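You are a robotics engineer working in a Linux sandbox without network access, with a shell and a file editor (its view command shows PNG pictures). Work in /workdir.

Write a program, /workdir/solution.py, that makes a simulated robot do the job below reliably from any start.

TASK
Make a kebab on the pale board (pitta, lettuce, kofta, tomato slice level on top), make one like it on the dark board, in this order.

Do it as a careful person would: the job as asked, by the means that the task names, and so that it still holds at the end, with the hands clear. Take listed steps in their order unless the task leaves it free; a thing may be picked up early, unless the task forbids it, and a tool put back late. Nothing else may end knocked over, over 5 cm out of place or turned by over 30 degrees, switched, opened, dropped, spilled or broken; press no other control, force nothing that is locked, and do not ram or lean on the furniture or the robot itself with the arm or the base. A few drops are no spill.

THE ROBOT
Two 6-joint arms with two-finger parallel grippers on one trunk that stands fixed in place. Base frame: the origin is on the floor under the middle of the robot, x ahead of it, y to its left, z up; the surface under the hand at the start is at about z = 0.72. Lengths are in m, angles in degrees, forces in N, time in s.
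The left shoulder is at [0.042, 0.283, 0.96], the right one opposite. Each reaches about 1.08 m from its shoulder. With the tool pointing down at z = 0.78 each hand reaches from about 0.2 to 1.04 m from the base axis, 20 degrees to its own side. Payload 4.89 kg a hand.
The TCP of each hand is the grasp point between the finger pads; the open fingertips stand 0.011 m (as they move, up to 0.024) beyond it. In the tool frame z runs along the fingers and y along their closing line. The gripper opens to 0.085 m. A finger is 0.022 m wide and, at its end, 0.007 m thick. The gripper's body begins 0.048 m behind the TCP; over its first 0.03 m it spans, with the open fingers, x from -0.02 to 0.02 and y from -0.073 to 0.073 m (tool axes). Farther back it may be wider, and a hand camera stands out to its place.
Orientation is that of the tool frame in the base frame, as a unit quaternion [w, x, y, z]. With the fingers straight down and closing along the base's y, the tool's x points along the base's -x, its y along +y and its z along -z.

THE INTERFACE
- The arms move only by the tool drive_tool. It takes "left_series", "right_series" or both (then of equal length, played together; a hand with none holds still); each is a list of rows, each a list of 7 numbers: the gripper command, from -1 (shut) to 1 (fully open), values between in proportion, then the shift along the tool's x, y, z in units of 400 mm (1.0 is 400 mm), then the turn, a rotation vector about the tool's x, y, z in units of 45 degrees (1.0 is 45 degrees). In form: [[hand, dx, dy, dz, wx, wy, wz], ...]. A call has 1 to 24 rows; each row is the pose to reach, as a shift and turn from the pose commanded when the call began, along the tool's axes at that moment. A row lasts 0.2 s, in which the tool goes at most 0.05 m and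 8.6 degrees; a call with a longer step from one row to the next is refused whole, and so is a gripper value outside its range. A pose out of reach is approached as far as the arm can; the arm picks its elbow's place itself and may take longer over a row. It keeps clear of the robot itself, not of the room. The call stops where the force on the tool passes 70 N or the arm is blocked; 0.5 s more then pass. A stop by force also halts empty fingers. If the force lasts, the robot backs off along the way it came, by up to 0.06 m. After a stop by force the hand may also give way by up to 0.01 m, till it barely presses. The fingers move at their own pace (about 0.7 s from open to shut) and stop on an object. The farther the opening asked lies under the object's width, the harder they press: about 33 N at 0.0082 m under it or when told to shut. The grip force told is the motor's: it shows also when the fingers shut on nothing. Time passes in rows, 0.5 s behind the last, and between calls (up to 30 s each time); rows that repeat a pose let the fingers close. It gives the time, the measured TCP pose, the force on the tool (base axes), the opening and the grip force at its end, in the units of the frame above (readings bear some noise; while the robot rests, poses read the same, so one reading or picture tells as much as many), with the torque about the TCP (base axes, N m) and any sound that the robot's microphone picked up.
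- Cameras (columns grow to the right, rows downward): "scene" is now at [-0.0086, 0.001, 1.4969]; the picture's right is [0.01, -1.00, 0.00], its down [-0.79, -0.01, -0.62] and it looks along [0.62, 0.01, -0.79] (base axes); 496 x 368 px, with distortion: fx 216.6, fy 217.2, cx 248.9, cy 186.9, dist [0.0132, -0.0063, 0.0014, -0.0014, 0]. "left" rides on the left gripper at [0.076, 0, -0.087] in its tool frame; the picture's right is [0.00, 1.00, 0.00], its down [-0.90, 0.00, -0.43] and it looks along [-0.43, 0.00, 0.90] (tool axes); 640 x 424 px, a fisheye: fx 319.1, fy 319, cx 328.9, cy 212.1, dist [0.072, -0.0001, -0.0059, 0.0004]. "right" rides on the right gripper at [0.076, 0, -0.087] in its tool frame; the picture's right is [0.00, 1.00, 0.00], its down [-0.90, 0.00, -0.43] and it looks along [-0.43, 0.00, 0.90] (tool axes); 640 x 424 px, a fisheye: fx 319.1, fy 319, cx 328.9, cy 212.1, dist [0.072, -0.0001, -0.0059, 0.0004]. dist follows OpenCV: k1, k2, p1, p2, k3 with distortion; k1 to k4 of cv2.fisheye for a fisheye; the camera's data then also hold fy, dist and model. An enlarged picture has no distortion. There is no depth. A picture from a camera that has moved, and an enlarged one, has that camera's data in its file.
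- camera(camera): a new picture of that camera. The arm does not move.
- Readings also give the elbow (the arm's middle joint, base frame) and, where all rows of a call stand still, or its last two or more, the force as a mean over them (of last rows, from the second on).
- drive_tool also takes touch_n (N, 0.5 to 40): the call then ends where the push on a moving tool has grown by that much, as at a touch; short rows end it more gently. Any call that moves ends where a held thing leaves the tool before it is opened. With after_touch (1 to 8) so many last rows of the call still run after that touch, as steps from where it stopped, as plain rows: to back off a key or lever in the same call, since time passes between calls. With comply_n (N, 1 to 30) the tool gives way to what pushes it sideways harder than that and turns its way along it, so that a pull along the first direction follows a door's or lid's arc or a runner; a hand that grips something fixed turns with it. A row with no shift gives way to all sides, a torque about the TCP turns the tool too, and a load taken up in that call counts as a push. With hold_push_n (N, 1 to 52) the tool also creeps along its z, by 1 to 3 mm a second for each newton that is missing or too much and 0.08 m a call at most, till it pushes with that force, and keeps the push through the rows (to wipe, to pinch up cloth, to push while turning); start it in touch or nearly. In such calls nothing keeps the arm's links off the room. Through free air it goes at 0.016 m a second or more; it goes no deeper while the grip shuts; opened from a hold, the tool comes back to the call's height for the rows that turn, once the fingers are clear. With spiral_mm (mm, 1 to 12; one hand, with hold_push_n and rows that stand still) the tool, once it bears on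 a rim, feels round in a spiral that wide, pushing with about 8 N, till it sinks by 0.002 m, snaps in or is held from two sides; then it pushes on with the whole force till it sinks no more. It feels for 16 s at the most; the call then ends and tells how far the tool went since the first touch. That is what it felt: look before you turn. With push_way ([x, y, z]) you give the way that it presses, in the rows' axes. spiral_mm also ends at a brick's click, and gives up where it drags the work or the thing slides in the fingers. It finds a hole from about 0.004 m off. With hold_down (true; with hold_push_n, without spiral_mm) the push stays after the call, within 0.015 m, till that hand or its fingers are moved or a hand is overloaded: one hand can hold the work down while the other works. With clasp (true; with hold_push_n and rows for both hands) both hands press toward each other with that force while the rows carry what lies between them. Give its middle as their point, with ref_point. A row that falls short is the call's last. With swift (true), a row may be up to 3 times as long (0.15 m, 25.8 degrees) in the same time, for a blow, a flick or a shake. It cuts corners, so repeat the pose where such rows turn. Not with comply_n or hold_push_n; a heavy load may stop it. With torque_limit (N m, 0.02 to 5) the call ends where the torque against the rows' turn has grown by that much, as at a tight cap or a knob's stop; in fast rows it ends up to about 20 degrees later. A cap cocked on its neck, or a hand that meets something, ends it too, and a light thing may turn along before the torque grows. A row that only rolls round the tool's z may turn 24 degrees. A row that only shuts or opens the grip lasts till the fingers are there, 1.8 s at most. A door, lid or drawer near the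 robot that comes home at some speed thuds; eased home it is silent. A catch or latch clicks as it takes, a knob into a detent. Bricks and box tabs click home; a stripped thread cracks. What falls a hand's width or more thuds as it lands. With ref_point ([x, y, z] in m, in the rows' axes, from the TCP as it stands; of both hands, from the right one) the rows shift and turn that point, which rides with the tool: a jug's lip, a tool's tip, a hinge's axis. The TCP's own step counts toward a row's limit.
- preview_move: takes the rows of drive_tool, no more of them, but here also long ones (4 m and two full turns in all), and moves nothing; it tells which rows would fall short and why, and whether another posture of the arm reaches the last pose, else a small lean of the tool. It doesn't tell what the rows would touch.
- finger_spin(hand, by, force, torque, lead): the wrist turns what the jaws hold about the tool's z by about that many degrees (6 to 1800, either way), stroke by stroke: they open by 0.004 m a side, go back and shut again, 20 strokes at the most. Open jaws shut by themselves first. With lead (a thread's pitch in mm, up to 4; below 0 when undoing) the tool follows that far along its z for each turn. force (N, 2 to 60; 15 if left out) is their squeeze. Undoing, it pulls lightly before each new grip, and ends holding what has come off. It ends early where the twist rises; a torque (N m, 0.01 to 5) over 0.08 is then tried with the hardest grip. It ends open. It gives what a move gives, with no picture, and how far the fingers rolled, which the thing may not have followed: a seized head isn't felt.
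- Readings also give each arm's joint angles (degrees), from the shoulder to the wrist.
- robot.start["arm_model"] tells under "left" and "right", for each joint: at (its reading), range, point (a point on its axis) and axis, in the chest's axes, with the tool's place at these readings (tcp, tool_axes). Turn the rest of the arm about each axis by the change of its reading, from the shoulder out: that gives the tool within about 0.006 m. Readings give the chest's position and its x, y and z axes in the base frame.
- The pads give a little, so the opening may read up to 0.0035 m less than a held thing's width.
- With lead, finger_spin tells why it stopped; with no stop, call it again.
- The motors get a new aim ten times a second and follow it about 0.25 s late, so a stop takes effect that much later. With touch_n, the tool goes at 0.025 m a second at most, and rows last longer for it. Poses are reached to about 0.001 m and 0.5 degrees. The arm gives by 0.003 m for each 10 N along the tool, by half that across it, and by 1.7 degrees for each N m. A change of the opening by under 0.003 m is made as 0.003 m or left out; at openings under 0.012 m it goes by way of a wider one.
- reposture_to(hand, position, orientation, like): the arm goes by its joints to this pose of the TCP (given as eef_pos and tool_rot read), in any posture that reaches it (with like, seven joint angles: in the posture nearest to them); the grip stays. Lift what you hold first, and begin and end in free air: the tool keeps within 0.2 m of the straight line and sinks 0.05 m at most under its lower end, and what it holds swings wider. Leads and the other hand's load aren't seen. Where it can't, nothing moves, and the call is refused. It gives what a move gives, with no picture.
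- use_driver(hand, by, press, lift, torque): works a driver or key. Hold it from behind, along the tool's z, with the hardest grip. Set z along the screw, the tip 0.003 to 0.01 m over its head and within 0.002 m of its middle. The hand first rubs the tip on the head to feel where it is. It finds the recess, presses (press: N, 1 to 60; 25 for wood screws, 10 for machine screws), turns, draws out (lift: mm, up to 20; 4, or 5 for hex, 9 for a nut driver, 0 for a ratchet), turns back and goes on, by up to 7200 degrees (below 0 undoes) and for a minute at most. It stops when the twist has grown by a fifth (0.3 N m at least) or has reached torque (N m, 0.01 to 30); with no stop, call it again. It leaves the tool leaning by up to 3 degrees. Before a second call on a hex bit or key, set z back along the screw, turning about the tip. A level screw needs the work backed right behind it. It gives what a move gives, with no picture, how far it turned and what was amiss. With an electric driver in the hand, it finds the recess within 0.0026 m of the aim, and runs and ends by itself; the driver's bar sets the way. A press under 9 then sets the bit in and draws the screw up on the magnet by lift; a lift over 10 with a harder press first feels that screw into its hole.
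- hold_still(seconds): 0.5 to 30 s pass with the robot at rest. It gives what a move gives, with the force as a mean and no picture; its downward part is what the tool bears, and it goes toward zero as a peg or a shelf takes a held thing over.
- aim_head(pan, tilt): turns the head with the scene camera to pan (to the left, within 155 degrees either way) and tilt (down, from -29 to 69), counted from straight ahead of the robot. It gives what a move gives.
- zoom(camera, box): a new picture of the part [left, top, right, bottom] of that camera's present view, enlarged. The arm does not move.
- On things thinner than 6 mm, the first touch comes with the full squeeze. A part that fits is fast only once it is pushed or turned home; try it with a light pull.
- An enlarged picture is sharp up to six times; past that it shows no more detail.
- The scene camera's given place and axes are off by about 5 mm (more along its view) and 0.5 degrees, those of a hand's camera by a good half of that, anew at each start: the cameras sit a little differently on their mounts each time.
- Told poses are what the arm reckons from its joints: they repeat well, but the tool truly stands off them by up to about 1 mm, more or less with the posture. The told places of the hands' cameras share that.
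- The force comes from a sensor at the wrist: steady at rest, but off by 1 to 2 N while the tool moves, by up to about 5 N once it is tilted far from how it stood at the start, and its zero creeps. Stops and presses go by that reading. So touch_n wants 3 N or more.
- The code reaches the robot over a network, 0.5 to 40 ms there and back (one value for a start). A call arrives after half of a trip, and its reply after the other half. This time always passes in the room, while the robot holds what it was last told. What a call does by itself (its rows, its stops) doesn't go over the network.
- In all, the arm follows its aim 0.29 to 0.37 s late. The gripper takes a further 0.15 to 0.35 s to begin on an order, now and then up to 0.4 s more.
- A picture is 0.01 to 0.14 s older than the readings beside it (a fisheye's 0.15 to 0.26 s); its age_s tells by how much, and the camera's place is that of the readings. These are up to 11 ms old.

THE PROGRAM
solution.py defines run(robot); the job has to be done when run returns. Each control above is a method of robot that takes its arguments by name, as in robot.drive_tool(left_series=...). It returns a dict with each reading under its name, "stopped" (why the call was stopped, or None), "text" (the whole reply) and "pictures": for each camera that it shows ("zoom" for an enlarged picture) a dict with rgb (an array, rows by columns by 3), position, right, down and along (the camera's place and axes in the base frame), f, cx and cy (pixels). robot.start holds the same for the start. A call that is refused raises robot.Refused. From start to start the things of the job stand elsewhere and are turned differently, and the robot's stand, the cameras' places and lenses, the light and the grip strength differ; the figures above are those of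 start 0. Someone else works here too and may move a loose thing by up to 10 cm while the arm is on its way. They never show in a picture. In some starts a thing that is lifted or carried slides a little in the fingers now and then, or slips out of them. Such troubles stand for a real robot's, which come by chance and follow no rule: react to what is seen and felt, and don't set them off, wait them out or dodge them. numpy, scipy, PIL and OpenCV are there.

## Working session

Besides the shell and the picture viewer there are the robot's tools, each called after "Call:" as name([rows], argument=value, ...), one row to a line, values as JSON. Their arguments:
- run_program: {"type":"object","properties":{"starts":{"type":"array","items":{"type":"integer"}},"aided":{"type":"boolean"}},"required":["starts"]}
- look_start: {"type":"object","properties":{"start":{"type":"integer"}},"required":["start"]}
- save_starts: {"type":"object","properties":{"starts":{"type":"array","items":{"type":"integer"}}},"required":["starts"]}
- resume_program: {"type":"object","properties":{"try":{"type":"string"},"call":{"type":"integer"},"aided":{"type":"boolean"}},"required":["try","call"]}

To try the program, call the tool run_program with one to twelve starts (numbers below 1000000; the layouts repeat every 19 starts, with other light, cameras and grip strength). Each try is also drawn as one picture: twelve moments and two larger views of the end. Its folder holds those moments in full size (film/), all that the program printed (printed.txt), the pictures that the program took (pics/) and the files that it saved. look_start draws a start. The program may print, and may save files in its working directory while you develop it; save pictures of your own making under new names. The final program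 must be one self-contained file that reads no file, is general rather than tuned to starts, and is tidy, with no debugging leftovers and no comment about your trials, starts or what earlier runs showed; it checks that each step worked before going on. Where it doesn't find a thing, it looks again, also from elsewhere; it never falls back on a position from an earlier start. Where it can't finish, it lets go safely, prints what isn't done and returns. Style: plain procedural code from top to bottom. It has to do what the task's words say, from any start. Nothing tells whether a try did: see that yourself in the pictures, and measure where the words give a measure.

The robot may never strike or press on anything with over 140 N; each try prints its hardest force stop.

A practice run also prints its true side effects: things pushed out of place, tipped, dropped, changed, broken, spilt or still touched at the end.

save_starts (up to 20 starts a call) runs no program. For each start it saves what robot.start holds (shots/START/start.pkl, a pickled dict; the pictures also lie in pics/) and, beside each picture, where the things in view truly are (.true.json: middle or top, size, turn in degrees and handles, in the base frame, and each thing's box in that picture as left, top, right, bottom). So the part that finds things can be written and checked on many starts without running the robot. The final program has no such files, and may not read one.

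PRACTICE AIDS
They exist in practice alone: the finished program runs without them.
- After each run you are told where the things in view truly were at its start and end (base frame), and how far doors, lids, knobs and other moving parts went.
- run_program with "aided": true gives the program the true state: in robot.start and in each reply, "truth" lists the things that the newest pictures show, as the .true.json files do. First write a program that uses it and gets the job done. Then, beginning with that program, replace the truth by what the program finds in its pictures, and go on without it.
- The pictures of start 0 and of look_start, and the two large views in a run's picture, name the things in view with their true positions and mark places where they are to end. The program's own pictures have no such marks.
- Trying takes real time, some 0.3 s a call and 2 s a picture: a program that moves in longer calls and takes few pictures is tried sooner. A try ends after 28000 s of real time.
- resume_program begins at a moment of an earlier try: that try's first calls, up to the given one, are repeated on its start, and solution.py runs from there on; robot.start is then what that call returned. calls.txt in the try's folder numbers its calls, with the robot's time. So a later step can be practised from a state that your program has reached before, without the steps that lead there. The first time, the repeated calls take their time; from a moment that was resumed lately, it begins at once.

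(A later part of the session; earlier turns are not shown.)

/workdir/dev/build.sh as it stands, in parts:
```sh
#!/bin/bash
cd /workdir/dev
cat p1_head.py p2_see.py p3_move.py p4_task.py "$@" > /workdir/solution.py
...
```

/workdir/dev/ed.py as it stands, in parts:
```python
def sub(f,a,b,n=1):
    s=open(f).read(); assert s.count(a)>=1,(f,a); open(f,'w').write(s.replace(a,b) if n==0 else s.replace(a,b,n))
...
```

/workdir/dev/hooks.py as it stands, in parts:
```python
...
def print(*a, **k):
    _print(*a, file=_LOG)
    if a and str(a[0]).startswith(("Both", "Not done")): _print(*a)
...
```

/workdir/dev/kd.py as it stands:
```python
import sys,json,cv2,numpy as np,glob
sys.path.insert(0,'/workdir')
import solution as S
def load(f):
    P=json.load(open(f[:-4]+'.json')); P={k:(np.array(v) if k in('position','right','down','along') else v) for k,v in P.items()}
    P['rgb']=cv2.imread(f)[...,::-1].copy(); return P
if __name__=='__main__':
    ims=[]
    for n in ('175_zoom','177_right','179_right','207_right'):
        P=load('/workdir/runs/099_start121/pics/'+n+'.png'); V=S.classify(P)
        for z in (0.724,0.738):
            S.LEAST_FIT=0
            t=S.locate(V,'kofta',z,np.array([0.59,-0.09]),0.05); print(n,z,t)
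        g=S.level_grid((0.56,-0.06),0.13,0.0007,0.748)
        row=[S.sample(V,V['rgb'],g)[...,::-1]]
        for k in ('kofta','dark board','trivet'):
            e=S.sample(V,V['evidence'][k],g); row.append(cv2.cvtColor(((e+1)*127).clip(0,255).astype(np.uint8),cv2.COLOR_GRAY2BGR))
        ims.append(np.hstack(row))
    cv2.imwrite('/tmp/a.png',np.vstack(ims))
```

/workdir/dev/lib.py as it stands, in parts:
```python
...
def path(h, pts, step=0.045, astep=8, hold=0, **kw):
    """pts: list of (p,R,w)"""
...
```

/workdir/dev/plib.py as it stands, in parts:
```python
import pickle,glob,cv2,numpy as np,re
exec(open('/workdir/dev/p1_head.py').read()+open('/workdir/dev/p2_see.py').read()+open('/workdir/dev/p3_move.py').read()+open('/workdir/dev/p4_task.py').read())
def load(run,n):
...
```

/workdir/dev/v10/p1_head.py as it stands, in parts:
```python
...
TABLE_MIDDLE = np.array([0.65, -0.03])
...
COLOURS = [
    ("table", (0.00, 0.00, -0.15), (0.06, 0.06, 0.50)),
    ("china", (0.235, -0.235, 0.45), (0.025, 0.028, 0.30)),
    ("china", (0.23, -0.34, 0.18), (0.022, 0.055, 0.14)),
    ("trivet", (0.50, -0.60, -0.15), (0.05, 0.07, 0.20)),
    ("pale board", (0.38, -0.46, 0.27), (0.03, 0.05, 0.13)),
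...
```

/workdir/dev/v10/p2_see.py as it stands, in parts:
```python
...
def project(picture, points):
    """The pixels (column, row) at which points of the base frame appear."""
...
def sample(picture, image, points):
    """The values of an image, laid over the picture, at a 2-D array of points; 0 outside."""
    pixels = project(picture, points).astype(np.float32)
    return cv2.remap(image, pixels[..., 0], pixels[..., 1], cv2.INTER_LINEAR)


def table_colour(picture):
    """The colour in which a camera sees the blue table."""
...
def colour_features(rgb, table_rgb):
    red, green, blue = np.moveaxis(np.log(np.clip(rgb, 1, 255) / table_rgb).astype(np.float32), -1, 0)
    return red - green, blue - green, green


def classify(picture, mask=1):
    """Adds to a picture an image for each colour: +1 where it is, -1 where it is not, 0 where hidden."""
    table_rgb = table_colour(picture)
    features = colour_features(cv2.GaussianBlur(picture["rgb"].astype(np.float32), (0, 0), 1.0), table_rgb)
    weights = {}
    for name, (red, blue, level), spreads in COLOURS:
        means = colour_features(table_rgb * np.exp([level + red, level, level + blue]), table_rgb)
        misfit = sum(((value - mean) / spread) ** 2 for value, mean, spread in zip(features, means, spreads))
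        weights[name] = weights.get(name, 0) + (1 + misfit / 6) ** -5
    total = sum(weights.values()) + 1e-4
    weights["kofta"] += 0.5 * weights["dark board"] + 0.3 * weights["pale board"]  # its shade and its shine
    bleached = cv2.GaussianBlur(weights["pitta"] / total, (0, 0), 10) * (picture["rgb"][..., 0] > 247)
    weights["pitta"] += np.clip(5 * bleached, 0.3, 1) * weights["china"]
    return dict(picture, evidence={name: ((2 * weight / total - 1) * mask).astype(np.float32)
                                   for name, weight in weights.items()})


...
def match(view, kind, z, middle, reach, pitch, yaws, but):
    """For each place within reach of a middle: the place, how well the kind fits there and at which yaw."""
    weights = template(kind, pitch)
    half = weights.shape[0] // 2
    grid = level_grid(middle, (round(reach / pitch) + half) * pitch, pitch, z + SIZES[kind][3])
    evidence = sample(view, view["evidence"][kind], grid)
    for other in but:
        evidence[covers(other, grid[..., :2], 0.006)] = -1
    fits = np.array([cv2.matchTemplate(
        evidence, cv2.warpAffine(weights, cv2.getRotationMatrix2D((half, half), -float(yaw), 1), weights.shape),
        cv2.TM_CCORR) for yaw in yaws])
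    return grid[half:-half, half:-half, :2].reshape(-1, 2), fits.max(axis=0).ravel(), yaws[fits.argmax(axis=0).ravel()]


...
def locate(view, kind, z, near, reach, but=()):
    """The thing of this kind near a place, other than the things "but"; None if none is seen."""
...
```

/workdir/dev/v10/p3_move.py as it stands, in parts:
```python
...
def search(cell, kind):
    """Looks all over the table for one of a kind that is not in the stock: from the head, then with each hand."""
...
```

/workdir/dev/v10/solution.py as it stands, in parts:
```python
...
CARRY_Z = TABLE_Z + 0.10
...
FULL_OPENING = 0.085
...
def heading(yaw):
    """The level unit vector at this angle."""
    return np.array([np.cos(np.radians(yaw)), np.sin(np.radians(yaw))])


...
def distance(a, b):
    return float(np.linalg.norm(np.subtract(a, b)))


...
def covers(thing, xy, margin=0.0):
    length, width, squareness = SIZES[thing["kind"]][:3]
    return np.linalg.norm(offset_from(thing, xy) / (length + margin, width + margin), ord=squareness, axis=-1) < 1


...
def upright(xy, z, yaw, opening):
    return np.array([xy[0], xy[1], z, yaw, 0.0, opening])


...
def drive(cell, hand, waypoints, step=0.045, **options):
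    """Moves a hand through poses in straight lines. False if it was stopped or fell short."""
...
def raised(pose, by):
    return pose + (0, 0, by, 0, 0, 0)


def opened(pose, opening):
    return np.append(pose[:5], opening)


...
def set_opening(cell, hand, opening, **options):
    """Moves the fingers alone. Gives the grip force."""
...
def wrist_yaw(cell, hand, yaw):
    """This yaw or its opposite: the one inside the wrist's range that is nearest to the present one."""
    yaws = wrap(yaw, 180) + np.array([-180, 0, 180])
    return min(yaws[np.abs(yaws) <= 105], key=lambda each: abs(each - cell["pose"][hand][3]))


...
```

```bash
cd /workdir/dev; cat > /tmp/e.py <<'E'
import sys; sys.path.insert(0,'/workdir/dev')
from ed import *
f='/workdir/dev/p2_see.py'
sub(f,'''    weights["kofta"] += 0.5 * weights["dark board"] + 0.3 * weights["pale board"]  # its shade and its shine
''','''    weights["kofta on wood"] = weights["kofta"] + 0.6 * weights["trivet"]
    weights["kofta"] += 0.5 * weights["dark board"] + 0.3 * weights["pale board"]  # its shade and its shine
''')
sub(f,'''    evidence = sample(view, view["evidence"][kind], grid)
    for other in but:
        evidence[covers(other, grid[..., :2], 0.006)] = -1
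    fits = np.array([cv2.matchTemplate(
        evidence, cv2.warpAffine(weights, cv2.getRotationMatrix2D((half, half), -float(yaw), 1), weights.shape),
        cv2.TM_CCORR) for yaw in yaws])
''','''    images = np.array([sample(view, image, grid) for name, image in view["evidence"].items() if name.startswith(kind)])
    for other in but:
        images[:, covers(other, grid[..., :2], 0.006)] = -1
    turned = [cv2.warpAffine(weights, cv2.getRotationMatrix2D((half, half), -float(yaw), 1), weights.shape)
              for yaw in yaws]
    fits = np.max([[cv2.matchTemplate(image, each, cv2.TM_CCORR) for each in turned] for image in images], axis=0)
''')
E
python /tmp/e.py
cat > drop.py <<'E'

# ================= practice only: lets go of each filling once on its way =================
_approach = approach_stack
_dropped = set()
def approach_stack(cell, hand, thing, stack):
    key = (thing["kind"], stack[0]["kind"])
    if key not in _dropped:
        _dropped.add(key)
        start = cell["pose"][hand]; top = stack[-1]
        rng = np.random.default_rng(int(abs(start[0] * 1e7)) % 100000)
        yaw = wrist_yaw(cell, hand, top["yaw"])
        aside = heading(yaw + 90) * (0.08 if thing["kind"] == "tomato" else 0.125)
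        aside *= 1 if aside @ (start[:2] - top["xy"]) > 0 else -1
        up = raised(start, CARRY_Z - start[2])
        goal = upright(top["xy"] + aside + 0.03 * heading(yaw), CARRY_Z, yaw, start[5])
        over = upright(top["xy"], CARRY_Z, yaw, start[5])
        f = rng.uniform(0, 1.3)
        if key == ("kofta", "pale board"):
            dark = cell["stacks"]["dark board"][0]["xy"]
            f = np.clip((dark - up[:2]) @ (goal - up)[:2] / distance(goal[:2], up[:2]) ** 2 + rng.normal(0, 0.12), 0, 1)
        wide = min(start[5] + 0.025, FULL_OPENING)
        if f <= 1:
            mid = up + f * (goal - up); end = up + min(f + 0.25, 1) * (goal - up); way = [up, mid, opened(end, wide)]
        else:
            way = [up, goal, goal + (f - 1) / 0.3 * (over - goal)]; way.append(opened(way[-1], wide))
        print("DROP", key, round(f, 2), way[-2][:2])
        drive(cell, hand, way); set_opening(cell, hand, wide); set_opening(cell, hand, start[5])
    return _approach(cell, hand, thing, stack)
E
./build.sh hooks.py drop.py; python kd.py; cat sm.py; cat > bq.py <<'E'
import sys; sys.path.insert(0,'/workdir/dev/v10')
import importlib.util
from kd import load
import solution as S, numpy as np, cv2
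for n in ('193','230','267','352','380','409'):
    P=load(f'/workdir/runs/099_start122/pics/{n}_left.png'); V=S.classify(P)
    d=np.array(P['right']); yaw=np.degrees(np.arctan2(d[1],d[0]))-90
    xy=P['position'][:2]+0.076*S.heading(yaw); pose=np.array([*xy,P['position'][2]-0.087-0.024,yaw,0,0])
    across, down = np.meshgrid(np.linspace(-0.012, 0.012, 49), np.linspace(0.006, 0.035, 30))
    q = pose[:2] + across[..., None] * S.heading(pose[3] + 90)
    pts=np.dstack([q, pose[2] - down]); b=S.sample(V,V['evidence']['pitta'],pts); px=S.project(V,pts)
    print(n,pose.round(3),np.mean(b.max(axis=1)>0),px[0,24],px[-1,24],b.max(axis=1).round(1))
E
python bq.py; rm -f log.txt view*.pkl
```

```text
1238 /workdir/solution.py
175_zoom 0.724 {'kind': 'kofta', 'xy': array([ 0.609, -0.085]), 'yaw': np.float64(117.0), 'z': 0.724, 'fit': 0.4035705029964447}
175_zoom 0.738 {'kind': 'kofta', 'xy': array([ 0.598, -0.083]), 'yaw': np.float64(117.0), 'z': 0.738, 'fit': 0.38786670565605164}
177_right 0.724 {'kind': 'kofta', 'xy': array([ 0.599, -0.087]), 'yaw': np.float64(117.0), 'z': 0.724, 'fit': 0.36739906668663025}
177_right 0.738 {'kind': 'kofta', 'xy': array([ 0.599, -0.087]), 'yaw': np.float64(117.0), 'z': 0.738, 'fit': 0.3458019495010376}
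179_right 0.724 {'kind': 'kofta', 'xy': array([ 0.596, -0.088]), 'yaw': np.float64(116.0), 'z': 0.724, 'fit': 0.3986245095729828}
179_right 0.738 {'kind': 'kofta', 'xy': array([ 0.597, -0.089]), 'yaw': np.float64(116.0), 'z': 0.738, 'fit': 0.3736484944820404}
207_right 0.724 {'kind': 'kofta', 'xy': array([ 0.602, -0.088]), 'yaw': np.float64(116.0), 'z': 0.724, 'fit': 0.3656761646270752}
207_right 0.738 {'kind': 'kofta', 'xy': array([ 0.592, -0.087]), 'yaw': np.float64(115.0), 'z': 0.738, 'fit': 0.3444919288158417}
import re,glob,sys,os
for d in sorted(glob.glob('/workdir/runs/'+sys.argv[1]),key=lambda d:(d.split('_start')[0],int(d.split('start')[-1]))):
    L=open(d+'/log.txt').read().split('\n'); out=[]; cur=''; gf=w=None; n=0; prev=''
    for l in L:
        m=re.match(r'\s+#(\d+) t=([\d.]+) ([lr]) rows.* w ([\d.]+) gf ([\d.]+)',l)
        if m:
            n=m[1]; w,gf=m[4],m[5]
            if 'held thing left' in l: cur+=f' LOST#{n}'
            elif 'STOP' in l and 'force on the tool changed' not in l: cur+=f' STOP#{n}'
            if 'SOUND' in l: cur+=f' SOUND#{n}'
        elif l.startswith(' squeeze:'): cur+=f" {gf}N" if 'True' in l else f' nogrip#{n}'
        elif l.startswith((' scoop_pitta: False',' gather_pitta: False',' pick_filling: None')): cur+=f' miss#{n}'
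        elif l.startswith(' gather_pitta: True'): cur+='(gather)'
        elif l.startswith(' inspect: HEAP'): cur+=f' heap#{n}'
        elif l.startswith(' inspect: None'): cur+=f' gone#{n}'
        elif l.startswith(' search:'): cur+=' search'+('0' if l.endswith('search: None') else '')
        elif l.startswith(' find_overhang: None'): cur+=' noover'
        elif l.startswith(' follow_stack: False'): cur+=f' nostack#{n}'
        elif l.startswith(' slid:') and 'None' not in l: cur+=' slid'
        elif l.startswith(' bread_on_fingers'): cur+=f' CLING#{n}' if 'True' in l else f' unsure#{n}'
        elif l.startswith(' hold_down: False'): cur+=' nopin'
        elif l.startswith(' strand_seen: True'): cur+=f' strand#{n}'
        elif l.startswith('=== '): cur+=' <'+l[12:]+'>'
        elif l.startswith(' free_way'): cur+=' drag'
        elif l.startswith(' slide_pitta'): cur+=' slide'
        elif l.startswith(' lift_pitta: False'): cur+=f' liftfail#{n}'
        elif l.startswith(' approach_stack: False'): cur+=f' carryfail#{n}'
        elif l.startswith(' add_layer'): out.append(cur.strip()); cur=''
        elif l.startswith(('Not done','Traceback')): cur+=' '+l[:60]
        elif l.startswith('real'): cur+=' t='+l.split()[-1]
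    print(d[14:],' | '.join(out+[cur.strip()]))
193 [ 0.439 -0.091  0.99   9.045  0.     0.   ] 0.7333333333333333 [330.3775 252.8442] [330.4571 222.1344] [-0.4 -0.4 -0.4 -0.4 -0.4 -0.4 -0.4 -0.4  0.4  0.9  1.   0.9  0.9  0.9  0.9  0.9  0.9  0.9  0.9  0.9  1.   1.   1.   1.   1.   1.   1.   1.   1.   1. ]
230 [ 0.44  -0.088  0.991  8.054  0.     0.   ] 0.7333333333333333 [331.3983 252.429 ] [331.533  221.7176] [-0.4 -0.4 -0.4 -0.4 -0.4 -0.4 -0.4 -0.2  0.4  0.7  0.8  0.8  0.9  0.9  1.   1.   1.   0.9  0.9  0.9  0.9  0.9  0.9  0.9  1.   1.   1.   1.   1.   1. ]
267 [ 0.444 -0.092  0.989  8.036  0.     0.   ] 0.7 [328.8463 254.1061] [328.8434 223.3873] [-0.4 -0.4 -0.4 -0.4 -0.4 -0.4 -0.4 -0.4 -0.4  0.1  0.7  0.9  0.9  0.9  1.   1.   1.   1.   1.   1.   1.   1.   1.   1.   1.   1.   1.   1.   1.   1. ]
352 [  0.455  -0.189   0.99  -82.339   0.      0.   ] 0.6 [329.6522 252.5356] [329.6927 221.8246] [ 1.   1.   1.   1.   1.   1.   1.   1.   1.   1.   1.   1.   0.7  0.7  0.5  0.   0.6  0.1 -0.3 -0.3 -0.4 -0.4 -0.6 -0.9 -1.  -1.  -1.  -1.  -1.  -1. ]
380 [  0.456  -0.185   0.989 -82.316   0.      0.   ] 0.43333333333333335 [329.9208 252.6865] [329.9758 221.9799] [ 0.6  0.6  0.7  0.7  0.8  0.8  0.8  0.8  0.8  0.7  0.6  0.5  0.1 -0.2 -0.3 -0.3 -0.3 -0.4 -0.4 -0.5 -0.8 -1.  -1.  -1.  -1.  -1.  -1.  -1.  -1.  -1. ]
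409 [  0.454  -0.186   0.99  -82.294   0.      0.   ] 0.4666666666666667 [330.0283 252.8468] [330.0891 222.1364] [ 0.7  0.7  0.8  0.8  0.8  0.8  0.8  0.9  0.8  0.8  0.7  0.7  0.5  0.2 -0.1 -0.3 -0.3 -0.3 -0.4 -0.4 -0.6 -0.9 -1.  -1.  -1.  -1.  -1.  -1.  -1.  -1. ]
```

Call:
run_program(starts=[121,114,115,117,119,120,123,124], aided=true)

```text
start 121: the program ran to its end; ended at 505 s after 335 calls; force stops 0; side effects: none; picture: runs/100_start121/film.png
truly, at the start (base frame, m): warm pitta middle [0.573, 0.475, 0.751]; warm pitta middle [0.762, 0.42, 0.751]; cos lettuce leaf middle [0.714, -0.296, 0.732], turned -92.0 degrees; cos lettuce leaf middle [0.813, -0.299, 0.732], turned -92.0 degrees; lamb kofta middle [0.56, -0.294, 0.734]; lamb kofta middle [0.632, -0.299, 0.733]; tomato slice middle [0.779, 0.096, 0.729]; tomato slice middle [0.792, 0.021, 0.729]; pale board middle [0.475, 0.214, 0.729], turned -125.0 degrees; dark board middle [0.517, -0.028, 0.729], turned 169.0 degrees; white fillings tray middle [0.691, -0.297, 0.726], turned -92.0 degrees; slatted trivet middle [0.573, 0.474, 0.734], turned -90.0 degrees; slatted trivet middle [0.762, 0.421, 0.734], turned -61.0 degrees; white tomato dish middle [0.786, 0.059, 0.724], turned -80.0 degrees
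truly, at the end (base frame, m): warm pitta middle [0.482, 0.225, 0.741]; warm pitta middle [0.524, -0.03, 0.741]; cos lettuce leaf middle [0.536, -0.034, 0.749], turned 163.0 degrees; cos lettuce leaf middle [0.479, 0.22, 0.75], turned -125.0 degrees; lamb kofta middle [0.53, -0.034, 0.756]; lamb kofta middle [0.485, 0.227, 0.756]; tomato slice middle [0.51, -0.029, 0.769]; tomato slice middle [0.49, 0.234, 0.769]; pale board middle [0.475, 0.214, 0.729], turned -125.0 degrees; dark board middle [0.517, -0.028, 0.729], turned 169.0 degrees; slatted trivet middle [0.573, 0.474, 0.734], turned -90.0 degrees; slatted trivet middle [0.762, 0.421, 0.734], turned -61.0 degrees
Both kebabs are made.

start 114: the program ran to its end; ended at 467 s after 315 calls; force stops 0; side effects: none; picture: runs/100_start114/film.png
truly, at the start (base frame, m): warm pitta middle [0.524, 0.403, 0.751]; warm pitta middle [0.839, 0.341, 0.751]; cos lettuce leaf middle [0.555, -0.323, 0.732], turned -89.0 degrees; cos lettuce leaf middle [0.653, -0.321, 0.732], turned -89.0 degrees; lamb kofta middle [0.401, -0.33, 0.734]; lamb kofta middle [0.473, -0.331, 0.733]; tomato slice middle [0.738, -0.039, 0.729]; tomato slice middle [0.709, -0.109, 0.729]; pale board middle [0.622, 0.167, 0.729], turned -87.0 degrees; dark board middle [0.485, -0.055, 0.729], turned 168.0 degrees; white fillings tray middle [0.531, -0.325, 0.726], turned -89.0 degrees; slatted trivet middle [0.524, 0.403, 0.734], turned -83.0 degrees; white tomato dish middle [0.724, -0.074, 0.724], turned -112.0 degrees; slatted trivet middle [0.839, 0.341, 0.734], turned -71.0 degrees
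truly, at the end (base frame, m): warm pitta middle [0.621, 0.168, 0.741]; warm pitta middle [0.48, -0.061, 0.741]; cos lettuce leaf middle [0.481, -0.067, 0.749], turned -15.0 degrees; cos lettuce leaf middle [0.626, 0.17, 0.75], turned -81.0 degrees; lamb kofta middle [0.484, -0.068, 0.756]; lamb kofta middle [0.628, 0.161, 0.756]; tomato slice middle [0.485, -0.066, 0.769]; tomato slice middle [0.627, 0.165, 0.769]; pale board middle [0.622, 0.167, 0.729], turned -87.0 degrees; dark board middle [0.485, -0.055, 0.729], turned 168.0 degrees; slatted trivet middle [0.524, 0.403, 0.734], turned -83.0 degrees; white fillings tray middle [0.531, -0.325, 0.726], turned -89.0 degrees
Both kebabs are made.

start 115: the program ran to its end; ended at 483 s after 324 calls; force stops 0; side effects: none; picture: runs/100_start115/film.png
truly, at the start (base frame, m): warm pitta middle [0.484, 0.404, 0.751]; warm pitta middle [0.777, 0.371, 0.751]; cos lettuce leaf middle [0.535, -0.346, 0.732], turned -105.0 degrees; cos lettuce leaf middle [0.631, -0.371, 0.732], turned -105.0 degrees; lamb kofta middle [0.386, -0.31, 0.734]; lamb kofta middle [0.455, -0.33, 0.733]; tomato slice middle [0.723, 0.197, 0.729]; tomato slice middle [0.736, 0.122, 0.729]; pale board middle [0.435, 0.21, 0.729], turned -25.0 degrees; dark board middle [0.461, -0.011, 0.729], turned 178.0 degrees; white fillings tray middle [0.513, -0.341, 0.726], turned -105.0 degrees; slatted trivet middle [0.484, 0.403, 0.734], turned -55.0 degrees; white tomato dish middle [0.729, 0.159, 0.724], turned -80.0 degrees; slatted trivet middle [0.777, 0.372, 0.734], turned -80.0 degrees
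truly, at the end (base frame, m): warm pitta middle [0.436, 0.206, 0.741]; warm pitta middle [0.455, -0.008, 0.741]; cos lettuce leaf middle [0.441, 0.205, 0.75], turned 162.0 degrees; cos lettuce leaf middle [0.459, -0.01, 0.749], turned 179.0 degrees; lamb kofta middle [0.459, -0.007, 0.756]; lamb kofta middle [0.436, 0.205, 0.756]; tomato slice middle [0.459, -0.009, 0.769]; tomato slice middle [0.439, 0.203, 0.769]; pale board middle [0.435, 0.21, 0.729], turned -25.0 degrees; dark board middle [0.461, -0.011, 0.729], turned 178.0 degrees; slatted trivet middle [0.484, 0.403, 0.734], turned -55.0 degrees; white fillings tray middle [0.513, -0.341, 0.726], turned -105.0 degrees
Both kebabs are made.

start 117: the program ran to its end; ended at 434 s after 304 calls; force stops 0; side effects: none; picture: runs/100_start117/film.png
truly, at the start (base frame, m): warm pitta middle [0.55, 0.214, 0.745]; warm pitta middle [0.746, 0.192, 0.751]; cos lettuce leaf middle [0.63, -0.489, 0.732], turned -78.0 degrees; cos lettuce leaf middle [0.727, -0.468, 0.732], turned -78.0 degrees; lamb kofta middle [0.481, -0.524, 0.734]; lamb kofta middle [0.551, -0.511, 0.733]; tomato slice middle [0.771, -0.183, 0.729]; tomato slice middle [0.746, -0.255, 0.729]; pale board middle [0.498, 0.034, 0.729], turned -98.0 degrees; dark board middle [0.536, -0.249, 0.729], turned 5.0 degrees; white fillings tray middle [0.608, -0.495, 0.726], turned -78.0 degrees; slatted trivet middle [0.585, 0.25, 0.734], turned -90.0 degrees; white tomato dish middle [0.759, -0.219, 0.724], turned -109.0 degrees; slatted trivet middle [0.746, 0.193, 0.734], turned -120.0 degrees
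truly, at the end (base frame, m): warm pitta middle [0.532, -0.251, 0.741]; warm pitta middle [0.496, 0.035, 0.741]; cos lettuce leaf middle [0.493, 0.023, 0.749], turned -103.0 degrees; cos lettuce leaf middle [0.536, -0.244, 0.75], turned 14.0 degrees; lamb kofta middle [0.538, -0.244, 0.756]; lamb kofta middle [0.497, 0.026, 0.756]; tomato slice middle [0.5, 0.036, 0.769]; tomato slice middle [0.532, -0.246, 0.77]; pale board middle [0.498, 0.035, 0.729], turned -98.0 degrees; dark board middle [0.536, -0.249, 0.729], turned 5.0 degrees; white fillings tray middle [0.608, -0.495, 0.726], turned -78.0 degrees; slatted trivet middle [0.585, 0.25, 0.734], turned -90.0 degrees
Both kebabs are made.

start 119: the program ran to its end; ended at 501 s after 325 calls; force stops 0; side effects: none; picture: runs/100_start119/film.png
truly, at the start (base frame, m): warm pitta middle [0.676, 0.364, 0.751]; warm pitta middle [0.861, 0.327, 0.751]; cos lettuce leaf middle [0.702, -0.382, 0.732], turned -89.0 degrees; cos lettuce leaf middle [0.801, -0.381, 0.732], turned -89.0 degrees; lamb kofta middle [0.549, -0.386, 0.734]; lamb kofta middle [0.62, -0.388, 0.733]; tomato slice middle [0.913, 0.127, 0.729]; tomato slice middle [0.872, 0.062, 0.729]; pale board middle [0.635, 0.163, 0.729], turned 2.0 degrees; dark board middle [0.605, -0.088, 0.729], turned -40.0 degrees; white fillings tray middle [0.679, -0.384, 0.726], turned -89.0 degrees; slatted trivet middle [0.676, 0.364, 0.734], turned -97.0 degrees
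truly, at the end (base frame, m): warm pitta middle [0.63, 0.164, 0.741]; warm pitta middle [0.604, -0.089, 0.741]; cos lettuce leaf middle [0.61, -0.096, 0.749], turned 133.0 degrees; cos lettuce leaf middle [0.624, 0.163, 0.749], turned 176.0 degrees; lamb kofta middle [0.626, 0.162, 0.756]; lamb kofta middle [0.611, -0.101, 0.755]; tomato slice middle [0.6, -0.09, 0.769]; tomato slice middle [0.619, 0.162, 0.77]; pale board middle [0.635, 0.163, 0.729], turned 2.0 degrees; dark board middle [0.605, -0.088, 0.729], turned -40.0 degrees; slatted trivet middle [0.676, 0.364, 0.734], turned -97.0 degrees; white fillings tray middle [0.679, -0.384, 0.726], turned -89.0 degrees
Both kebabs are made.

start 120: the program ran to its end; ended at 544 s after 356 calls; force stops 0; side effects: none; picture: runs/100_start120/film.png
truly, at the start (base frame, m): warm pitta middle [0.507, 0.411, 0.751]; warm pitta middle [0.786, 0.324, 0.751]; cos lettuce leaf middle [0.648, -0.342, 0.732], turned -102.0 degrees; cos lettuce leaf middle [0.745, -0.363, 0.732], turned -102.0 degrees; lamb kofta middle [0.498, -0.312, 0.734]; lamb kofta middle [0.567, -0.33, 0.733]; tomato slice middle [0.776, 0.097, 0.729]; tomato slice middle [0.768, 0.022, 0.729]; pale board middle [0.548, 0.179, 0.729], turned -107.0 degrees; dark board middle [0.589, -0.074, 0.729], turned -97.0 degrees; white fillings tray middle [0.625, -0.339, 0.726], turned -102.0 degrees; slatted trivet middle [0.507, 0.41, 0.734], turned -91.0 degrees; white tomato dish middle [0.772, 0.059, 0.724], turned -96.0 degrees; slatted trivet middle [0.786, 0.324, 0.734], turned -66.0 degrees
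truly, at the end (base frame, m): warm pitta middle [0.542, 0.184, 0.741]; warm pitta middle [0.574, -0.076, 0.741]; cos lettuce leaf middle [0.547, 0.186, 0.749], turned -106.0 degrees; cos lettuce leaf middle [0.57, -0.075, 0.749], turned -106.0 degrees; lamb kofta middle [0.567, -0.074, 0.756]; lamb kofta middle [0.547, 0.182, 0.756]; tomato slice middle [0.547, 0.184, 0.769]; tomato slice middle [0.565, -0.075, 0.769]; pale board middle [0.548, 0.179, 0.729], turned -107.0 degrees; dark board middle [0.58, -0.071, 0.729], turned -99.0 degrees; slatted trivet middle [0.507, 0.41, 0.734], turned -91.0 degrees; white fillings tray middle [0.625, -0.339, 0.726], turned -102.0 degrees
Both kebabs are made.

start 123: the program ran to its end; ended at 460 s after 316 calls; force stops 0; side effects: none; picture: runs/100_start123/film.png
truly, at the start (base frame, m): warm pitta middle [0.446, 0.241, 0.751]; warm pitta middle [0.7, 0.195, 0.751]; cos lettuce leaf middle [0.558, -0.493, 0.732], turned -73.0 degrees; cos lettuce leaf middle [0.653, -0.464, 0.732], turned -73.0 degrees; lamb kofta middle [0.412, -0.541, 0.734]; lamb kofta middle [0.481, -0.522, 0.733]; tomato slice middle [0.75, -0.041, 0.729]; tomato slice middle [0.744, -0.116, 0.729]; pale board middle [0.387, -0.019, 0.729], turned 98.0 degrees; dark board middle [0.566, -0.202, 0.729], turned -86.0 degrees; white fillings tray middle [0.537, -0.501, 0.726], turned -73.0 degrees; slatted trivet middle [0.7, 0.196, 0.734], turned -74.0 degrees; slatted trivet middle [0.446, 0.24, 0.734], turned -85.0 degrees; white tomato dish middle [0.747, -0.078, 0.724], turned -94.0 degrees
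truly, at the end (base frame, m): warm pitta middle [0.387, -0.02, 0.741]; warm pitta middle [0.574, -0.205, 0.741]; cos lettuce leaf middle [0.575, -0.211, 0.75], turned -82.0 degrees; cos lettuce leaf middle [0.385, -0.014, 0.749], turned -83.0 degrees; lamb kofta middle [0.574, -0.211, 0.756]; lamb kofta middle [0.384, -0.019, 0.756]; tomato slice middle [0.383, -0.015, 0.769]; tomato slice middle [0.572, -0.208, 0.769]; pale board middle [0.387, -0.018, 0.729], turned 98.0 degrees; dark board middle [0.573, -0.2, 0.729], turned -84.0 degrees; white fillings tray middle [0.537, -0.501, 0.726], turned -73.0 degrees; slatted trivet middle [0.446, 0.24, 0.734], turned -85.0 degrees
Both kebabs are made.

start 124: the program ran to its end; ended at 511 s after 346 calls; force stops 0; side effects: none; picture: runs/100_start124/film.png
truly, at the start (base frame, m): warm pitta middle [0.615, 0.415, 0.751]; warm pitta middle [0.794, 0.447, 0.751]; cos lettuce leaf middle [0.768, -0.316, 0.732], turned -87.0 degrees; cos lettuce leaf middle [0.867, -0.311, 0.732], turned -87.0 degrees; lamb kofta middle [0.615, -0.327, 0.734]; lamb kofta middle [0.686, -0.326, 0.733]; tomato slice middle [0.837, -0.002, 0.729]; tomato slice middle [0.873, -0.069, 0.729]; pale board middle [0.596, 0.194, 0.729], turned 122.0 degrees; dark board middle [0.592, -0.071, 0.729], turned 163.0 degrees; slatted trivet middle [0.614, 0.415, 0.734], turned -116.0 degrees; white fillings tray middle [0.745, -0.319, 0.726], turned -87.0 degrees; slatted trivet middle [0.794, 0.447, 0.734], turned -78.0 degrees
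truly, at the end (base frame, m): warm pitta middle [0.597, 0.193, 0.741]; warm pitta middle [0.576, -0.074, 0.741]; cos lettuce leaf middle [0.577, -0.069, 0.75], turned -18.0 degrees; cos lettuce leaf middle [0.602, 0.194, 0.75], turned -55.0 degrees; lamb kofta middle [0.58, -0.075, 0.756]; lamb kofta middle [0.604, 0.188, 0.756]; tomato slice middle [0.581, -0.079, 0.769]; tomato slice middle [0.599, 0.189, 0.769]; pale board middle [0.596, 0.194, 0.729], turned 123.0 degrees; dark board middle [0.592, -0.07, 0.729], turned 163.0 degrees; slatted trivet middle [0.614, 0.415, 0.734], turned -116.0 degrees
Both kebabs are made.
```

```bash
cd /workdir/dev; python sm.py '100_*'; for d in ../runs/100_*; do echo $d; awk '/DROP/{print; f=1} f&&/ inspect:/{print "     ",$0; if ($2!="None") f=0}' $d/log.txt | cut -c1-150 | grep -A2 "DROP ('kofta" | grep -v "^--" | grep -v tomato; done
```

```text
100_start114 nogrip#17 5.9N | miss#63 7.1N carryfail#75 5.8N | 3.8N carryfail#104 3.7N | 3.8N carryfail#137 4.3N | nogrip#171 5.6N | 5.0N carryfail#218 LOST#227 4.8N | 4.7N carryfail#249 4.6N | 3.4N carryfail#280 drag miss#294 3.6N |  |  | t=466.8
100_start115 nogrip#18 4.7N | 4.3N carryfail#71 4.7N | 4.2N carryfail#104 4.3N | 3.6N carryfail#136 3.4N | nogrip#170 5.0N | miss#213 3.8N carryfail#225 drag miss#237 3.3N | 5.6N carryfail#265 4.7N | 3.5N carryfail#299 3.9N |  |  | t=483.4
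100_start117 nogrip#17 9.0N | 5.8N carryfail#64 4.6N | 4.2N carryfail#95 3.3N LOST#111 | 4.2N carryfail#125 4.7N | nogrip#158 7.3N | miss#201 5.5N carryfail#213 4.4N | 4.7N LOST#241 carryfail#244 gone#248 search 5.5N | 4.0N carryfail#280 3.9N |  |  | t=434.1
100_start119 nogrip#17 8.7N | miss#62 3.7N carryfail#74 drag miss#90 2.3N | 5.4N carryfail#118 5.4N | 3.7N carryfail#148 4.0N | nogrip#180 8.5N | 5.2N carryfail#228 drag miss#242 4.8N | 5.0N carryfail#270 4.8N | 4.0N carryfail#300 2.7N |  |  | t=500.7
100_start120 3.4N | 5.5N carryfail#65 nogrip#86 miss#86 drag miss#100 19.8N LOST#109 carryfail#109 2.7N | 4.2N carryfail#140 gone#146 search 4.9N | 4.4N carryfail#179 3.6N | 3.3N | miss#254 3.8N carryfail#266 miss#275 4.5N | 5.7N carryfail#305 7.3N | 3.8N carryfail#334 4.7N |  |  | t=543.8
100_start121 nogrip#17 15.1N | miss#62 LOST#70 5.2N carryfail#74 3.9N | 4.9N carryfail#107 gone#111 search 3.9N | 3.7N carryfail#144 10.0N LOST#157 carryfail#157 4.6N | nogrip#190 15.1N | LOST#233 6.0N carryfail#239 4.7N | 5.3N carryfail#272 miss#283 10.7N | 3.5N carryfail#312 3.3N |  |  | t=504.7
100_start123 nogrip#17 25.1N | miss#61 4.7N carryfail#73 drag miss#85 4.8N | 4.4N carryfail#113 5.4N | 3.4N carryfail#144 4.3N | nogrip#175 24.5N | 5.9N carryfail#224 miss#233 9.2N | 5.0N carryfail#261 5.1N | 4.2N carryfail#292 2.7N |  |  | t=459.6
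100_start124 nogrip#17 25.4N | miss#62 3.0N carryfail#74 drag miss#86 LOST#94 3.5N | 5.1N carryfail#116 5.4N | 3.5N carryfail#149 4.0N LOST#165 carryfail#165 3.5N LOST#175 carryfail#175 4.2N | nogrip#207 25.7N | 4.9N carryfail#254 10.3N slid | 5.5N carryfail#285 miss#294 5.7N | 4.0N carryfail#323 4.1N |  |  | t=510.6
../runs/100_start114
DROP ('kofta', 'pale board') 0.58 [ 0.4934 -0.0662]
       inspect: kofta [ 0.4952 -0.0302] yaw 91 z 0.7380 fit 0.50 | err [2.2 7.8] true z 0.747 yaw None
DROP ('kofta', 'dark board') 0.11 [ 0.4133 -0.3126]
       inspect: kofta [ 0.4066 -0.2965] yaw 103 z 0.7240 fit 0.61 | err [0.6 1.5] true z 0.734 yaw None
../runs/100_start115
DROP ('kofta', 'pale board') 0.83 [0.4345 0.0069]
       inspect: kofta [0.4339 0.0198] yaw 172 z 0.7380 fit 0.51 | err [ 4.9 -3.2] true z 0.747 yaw None
DROP ('kofta', 'dark board') 0.15 [ 0.4029 -0.2845]
       inspect: kofta [ 0.408 -0.263] yaw 50 z 0.7240 fit 0.61 | err [3. 2.] true z 0.735 yaw None
../runs/100_start117
DROP ('kofta', 'pale board') 0.61 [ 0.5873 -0.213 ]
       inspect: kofta [ 0.593  -0.1743] yaw 84 z 0.7240 fit 0.54 | err [ 1.  -2.3] true z 0.743 yaw None
DROP ('kofta', 'dark board') 0.52 [ 0.5406 -0.4375]
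       inspect: None
       inspect: kofta [ 0.482 -0.487] yaw 93 z 0.7240 fit 0.60 | err [0. 4.] true z 0.734 yaw None
../runs/100_start119
DROP ('kofta', 'pale board') 0.84 [ 0.6303 -0.033 ]
       inspect: kofta [0.6414 0.0376] yaw 175 z 0.7240 fit 0.57 | err [-1.6  0.6] true z 0.73 yaw None
DROP ('kofta', 'dark board') 0.83 [ 0.5505 -0.2345]
       inspect: kofta [ 0.535  -0.2062] yaw 128 z 0.7240 fit 0.59 | err [-3.   2.8] true z 0.729 yaw None
../runs/100_start120
DROP ('kofta', 'pale board') 0.54 [ 0.6255 -0.0522]
       inspect: None
       inspect: kofta [ 0.629 -0.027] yaw 72 z 0.7380 fit 0.53 | err [1. 0.] true z 0.747 yaw None
DROP ('kofta', 'dark board') 1.0 [ 0.456  -0.0148]
       inspect: kofta [ 0.449  -0.0077] yaw 71 z 0.7240 fit 0.56 | err [-1.  -0.7] true z 0.73 yaw None
../runs/100_start121
DROP ('kofta', 'pale board') 0.52 [ 0.6179 -0.0446]
       inspect: None
       inspect: kofta [0.617 0.   ] yaw 73 z 0.7380 fit 0.52 | err [ 1. -2.] true z 0.746 yaw None
DROP ('kofta', 'dark board') 0.5 [ 0.5409 -0.2266]
       inspect: kofta [ 0.5331 -0.2143] yaw 134 z 0.7240 fit 0.60 | err [ 0.1 -0.3] true z 0.738 yaw None
../runs/100_start123
DROP ('kofta', 'pale board') 0.78 [ 0.5045 -0.141 ]
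       inspect: kofta [ 0.5035 -0.0928] yaw 95 z 0.7380 fit 0.49 | err [ 0.5 -1.8] true z 0.742 yaw None
DROP ('kofta', 'dark board') 0.41 [ 0.4309 -0.4229]
       inspect: kofta [ 0.4254 -0.3741] yaw 92 z 0.7240 fit 0.60 | err [-0.6 -1.1] true z 0.731 yaw None
../runs/100_start124
DROP ('kofta', 'pale board') 0.54 [ 0.5954 -0.1007]
       inspect: kofta [ 0.5695 -0.0517] yaw 116 z 0.7380 fit 0.50 | err [-3.5  2.3] true z 0.747 yaw None
DROP ('kofta', 'dark board') 1.04 [ 0.5761 -0.184 ]
       inspect: kofta [ 0.5784 -0.1914] yaw 160 z 0.7240 fit 0.53 | err [ 2.4 -4.4] true z 0.73 yaw None
```

```bash
cd /workdir/dev; cat > kv.py <<'E'
import pickle,glob,sys,cv2,numpy as np
exec(open('p1_head.py').read()+open('p2_see.py').read())
from kd import load
LEAST_FIT=-1
def shares(picture):
    table_rgb = table_colour(picture)
    features = colour_features(cv2.GaussianBlur(picture["rgb"].astype(np.float32), (0, 0), 1.0), table_rgb)
    weights = {}
    for name, (red, blue, level), spreads in COLOURS:
        means = colour_features(table_rgb * np.exp([level + red, level, level + blue]), table_rgb)
        misfit = sum(((value - mean) / spread) ** 2 for value, mean, spread in zip(features, means, spreads))
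        weights[name] = weights.get(name, 0) + (1 + misfit / 6) ** -5
    total = sum(weights.values()) + 1e-4
    return {k:(w/total).astype(np.float32) for k,w in weights.items()}
def variants(W):
    K,T,D,P=W['kofta'],W['trivet'],W['dark board'],W['pale board']
    V={'A':K+.5*D+.3*P,'B.6':K+.6*T,'B.3':K+.3*T}
    for s,g in ((10,2),(10,3),(16,3)):
        near=np.clip(g*cv2.GaussianBlur(K,(0,0),s),0,1); V[f'N{s},{g}']=K+near*(T+.5*D)
    near=np.clip(3*cv2.GaussianBlur(K,(0,0),10),0,1); V['NT']=K+near*T
    cl=cv2.morphologyEx(cv2.GaussianBlur(K,(0,0),2),cv2.MORPH_CLOSE,np.ones((31,31),np.uint8)); V['C']=K+np.clip(1.3*cl,0,1)*(T+D)
    return V
def run(P,m,true,big):
    out={}
    for name,w in variants(shares(P)).items():
        v=dict(P,evidence={'kofta':((2*w-1)*m).astype(np.float32)})
        pos=[locate(v,'kofta',t[2]-0.01,np.array(t[:2]),0.012)['fit'] for t in true]
        out[name]=pos
        if big is not None:
            pl,f,_=match(v,'kofta',0.724,big[0],big[1],0.003,np.arange(0,180,10.),())
            ok=np.ones(len(pl),bool)
            for t in big[2]: ok&=np.linalg.norm(pl-t[:2],axis=1)>0.085
            out[name]=(pos,f[ok].max(),pl[ok][f[ok].argmax()])
    return out
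def view(f):
    d=pickle.load(open(f,'rb')); P=dict(d['picture']); P['rgb']=cv2.imdecode(d['png'],1)
    m=1 if d['mask'] is None else np.unpackbits(d['mask'])[:P['rgb'].shape[0]*P['rgb'].shape[1]].reshape(P['rgb'].shape[:2])
    return P,m,d
if __name__=='__main__':
    for n in ('175_zoom','177_right','179_right','181_right','207_right'):
        o=run(load('/workdir/runs/099_start121/pics/'+n+'.png'),1,[(0.595,-0.087,0.746)],None); print(n,{k:round(v[0],2) for k,v in o.items()})
    import re
    for d in sorted(glob.glob('/workdir/runs/100_*')):
        L=open(d+'/log.txt').read().split('\n'); n=None; seen=False
        for i,l in enumerate(L):
            m=re.match(r'\s+#(\d+)',l)
            if m: n=int(m[1])
            if l.startswith(' inspect: kofta') and 'z 0.7380' in l:
                P,m,D=view(f'{d}/view{n:03d}.pkl'); xy=np.array(re.search(r'\[(.*?)\]',l)[1].split(),float)
                o=run(P,m,[(*xy,0.748)],None); print(d[-3:],n,{k:round(v[0],2) for k,v in o.items()})
    # false alarms in head views and in wide hand views with bare trivets
    for f in sorted(glob.glob('/workdir/runs/100_*/view*.pkl')):
        P,m,D=view(f)
        if P.get('model')=='fisheye': continue
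        ks=[np.array(t['centre']) for t in D['truth'] if t['name']=='lamb kofta']
        o=run(P,m,[],(TABLE_MIDDLE,0.6,ks)); print(f[18:],{k:round(float(v[1]),2) for k,v in o.items()},o['B.6'][2].round(2),o['C'][2].round(2))
    for n in ('175_zoom','326_zoom','191_left','193_left','195_left','197_left','328_left','330_left','332_left','334_left','343_right'):
        P=load('/workdir/runs/099_start121/pics/'+n+'.png')
        o=run(P,1,[],(TABLE_MIDDLE,0.6,[np.array(x) for x in((0.595,-0.087),(0.56,-0.294),(0.487,0.233))]) if 'zoom' in n else (P['position'][:2]+(0.076,0),0.3,[np.array(x) for x in((0.595,-0.087),(0.56,-0.294),(0.487,0.233))])); print(n,{k:round(float(v[1]),2) for k,v in o.items()},o['B.6'][2].round(2),o['C'][2].round(2))
E
time python kv.py
```

```text
175_zoom {'A': 0.34, 'B.6': 0.39, 'B.3': 0.38, 'N10,2': 0.36, 'N10,3': 0.36, 'N16,3': 0.36, 'NT': 0.38, 'C': 0.42}
177_right {'A': 0.31, 'B.6': 0.35, 'B.3': 0.33, 'N10,2': 0.4, 'N10,3': 0.42, 'N16,3': 0.39, 'NT': 0.37, 'C': 0.52}
179_right {'A': 0.35, 'B.6': 0.38, 'B.3': 0.37, 'N10,2': 0.4, 'N10,3': 0.42, 'N16,3': 0.4, 'NT': 0.39, 'C': 0.53}
181_right {'A': 0.32, 'B.6': 0.37, 'B.3': 0.35, 'N10,2': 0.42, 'N10,3': 0.44, 'N16,3': 0.41, 'NT': 0.39, 'C': 0.54}
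207_right {'A': 0.25, 'B.6': 0.35, 'B.3': 0.32, 'N10,2': 0.33, 'N10,3': 0.34, 'N16,3': 0.32, 'NT': 0.35, 'C': 0.39}
114 111 {'A': 0.29, 'B.6': 0.5, 'B.3': 0.49, 'N10,2': 0.49, 'N10,3': 0.48, 'N16,3': 0.43, 'NT': 0.52, 'C': 0.57}
115 109 {'A': 0.22, 'B.6': 0.51, 'B.3': 0.5, 'N10,2': 0.45, 'N10,3': 0.42, 'N16,3': 0.37, 'NT': 0.52, 'C': 0.56}
120 152 {'A': 0.35, 'B.6': 0.53, 'B.3': 0.51, 'N10,2': 0.53, 'N10,3': 0.52, 'N16,3': 0.48, 'NT': 0.54, 'C': 0.61}
121 117 {'A': 0.47, 'B.6': 0.53, 'B.3': 0.51, 'N10,2': 0.57, 'N10,3': 0.58, 'N16,3': 0.56, 'NT': 0.54, 'C': 0.6}
123 118 {'A': 0.49, 'B.6': 0.49, 'B.3': 0.48, 'N10,2': 0.54, 'N10,3': 0.55, 'N16,3': 0.54, 'NT': 0.5, 'C': 0.58}
124 123 {'A': 0.26, 'B.6': 0.5, 'B.3': 0.49, 'N10,2': 0.49, 'N10,3': 0.48, 'N16,3': 0.43, 'NT': 0.51, 'C': 0.57}
start114/view004.pkl {'A': 0.23, 'B.6': 0.16, 'B.3': 0.14, 'N10,2': 0.14, 'N10,3': 0.14, 'N16,3': 0.14, 'NT': 0.14, 'C': 0.15} [0.56 0.21] [0.56 0.22]
start115/view004.pkl {'A': 0.23, 'B.6': 0.15, 'B.3': 0.15, 'N10,2': 0.15, 'N10,3': 0.15, 'N16,3': 0.15, 'NT': 0.15, 'C': 0.15} [ 0.19 -0.61] [ 0.19 -0.61]
start117/view004.pkl {'A': 0.24, 'B.6': 0.25, 'B.3': 0.22, 'N10,2': 0.21, 'N10,3': 0.22, 'N16,3': 0.21, 'NT': 0.22, 'C': 0.24} [0.62 0.25] [0.62 0.25]
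start117/view252.pkl {'A': 0.2, 'B.6': 0.31, 'B.3': 0.24, 'N10,2': 0.21, 'N10,3': 0.24, 'N16,3': 0.22, 'NT': 0.23, 'C': 0.25} [0.62 0.25] [0.62 0.25]
start119/view004.pkl {'A': 0.2, 'B.6': 0.18, 'B.3': 0.16, 'N10,2': 0.16, 'N10,3': 0.16, 'N16,3': 0.15, 'NT': 0.16, 'C': 0.17} [0.55 0.17] [0.55 0.17]
start120/view004.pkl {'A': 0.2, 'B.6': 0.16, 'B.3': 0.15, 'N10,2': 0.15, 'N10,3': 0.15, 'N16,3': 0.15, 'NT': 0.15, 'C': 0.16} [0.51 0.23] [0.51 0.23]
start120/view150.pkl {'A': 0.23, 'B.6': 0.29, 'B.3': 0.22, 'N10,2': 0.19, 'N10,3': 0.21, 'N16,3': 0.19, 'NT': 0.21, 'C': 0.23} [0.53 0.41] [0.53 0.41]
start121/view004.pkl {'A': 0.23, 'B.6': 0.15, 'B.3': 0.15, 'N10,2': 0.15, 'N10,3': 0.15, 'N16,3': 0.15, 'NT': 0.15, 'C': 0.15} [ 0.24 -0.63] [ 0.24 -0.63]
start121/view115.pkl {'A': 0.24, 'B.6': 0.33, 'B.3': 0.25, 'N10,2': 0.22, 'N10,3': 0.24, 'N16,3': 0.22, 'NT': 0.26, 'C': 0.26} [0.6  0.48] [0.6  0.48]
start123/view004.pkl {'A': 0.23, 'B.6': 0.15, 'B.3': 0.15, 'N10,2': 0.15, 'N10,3': 0.15, 'N16,3': 0.15, 'NT': 0.15, 'C': 0.15} [ 0.11 -0.54] [ 0.08 -0.53]
start124/view004.pkl {'A': 0.25, 'B.6': 0.19, 'B.3': 0.18, 'N10,2': 0.17, 'N10,3': 0.18, 'N16,3': 0.17, 'NT': 0.17, 'C': 0.19} [0.53 0.21] [0.53 0.21]
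175_zoom {'A': 0.23, 'B.6': 0.3, 'B.3': 0.23, 'N10,2': 0.19, 'N10,3': 0.21, 'N16,3': 0.19, 'NT': 0.22, 'C': 0.23} [0.6  0.48] [0.6  0.48]
326_zoom {'A': 0.3, 'B.6': 0.34, 'B.3': 0.3, 'N10,2': 0.29, 'N10,3': 0.3, 'N16,3': 0.29, 'NT': 0.31, 'C': 0.3} [0.74 0.41] [0.74 0.41]
191_left {'A': 0.19, 'B.6': 0.25, 'B.3': 0.18, 'N10,2': 0.16, 'N10,3': 0.18, 'N16,3': 0.17, 'NT': 0.19, 'C': 0.2} [0.55 0.47] [0.55 0.42]
193_left {'A': 0.16, 'B.6': 0.23, 'B.3': 0.16, 'N10,2': 0.16, 'N10,3': 0.16, 'N16,3': 0.16, 'NT': 0.16, 'C': 0.16} [0.59 0.48] [0.55 0.33]
195_left {'A': 0.15, 'B.6': 0.16, 'B.3': 0.16, 'N10,2': 0.15, 'N10,3': 0.15, 'N16,3': 0.15, 'NT': 0.16, 'C': 0.15} [0.55 0.04] [0.54 0.13]
197_left {'A': 0.23, 'B.6': 0.17, 'B.3': 0.17, 'N10,2': 0.17, 'N10,3': 0.17, 'N16,3': 0.17, 'NT': 0.17, 'C': 0.17} [ 0.25 -0.  ] [ 0.25 -0.  ]
328_left {'A': 0.25, 'B.6': 0.25, 'B.3': 0.18, 'N10,2': 0.18, 'N10,3': 0.19, 'N16,3': 0.19, 'NT': 0.18, 'C': 0.2} [0.56 0.47] [0.55 0.3 ]
330_left {'A': 0.18, 'B.6': 0.27, 'B.3': 0.19, 'N10,2': 0.21, 'N10,3': 0.25, 'N16,3': 0.23, 'NT': 0.26, 'C': 0.23} [0.75 0.41] [0.75 0.41]
332_left {'A': 0.16, 'B.6': 0.16, 'B.3': 0.16, 'N10,2': 0.16, 'N10,3': 0.16, 'N16,3': 0.16, 'NT': 0.16, 'C': 0.16} [ 0.54 -0.19] [ 0.54 -0.19]
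334_left {'A': 0.24, 'B.6': 0.17, 'B.3': 0.17, 'N10,2': 0.17, 'N10,3': 0.17, 'N16,3': 0.17, 'NT': 0.17, 'C': 0.17} [0.25 0.01] [0.25 0.01]
343_right {'A': 0.23, 'B.6': 0.18, 'B.3': 0.18, 'N10,2': 0.18, 'N10,3': 0.18, 'N16,3': 0.18, 'NT': 0.18, 'C': 0.18} [ 0.25 -0.  ] [ 0.25 -0.  ]
real	0m20.979s
user	0m19.630s
sys	0m1.132s
```

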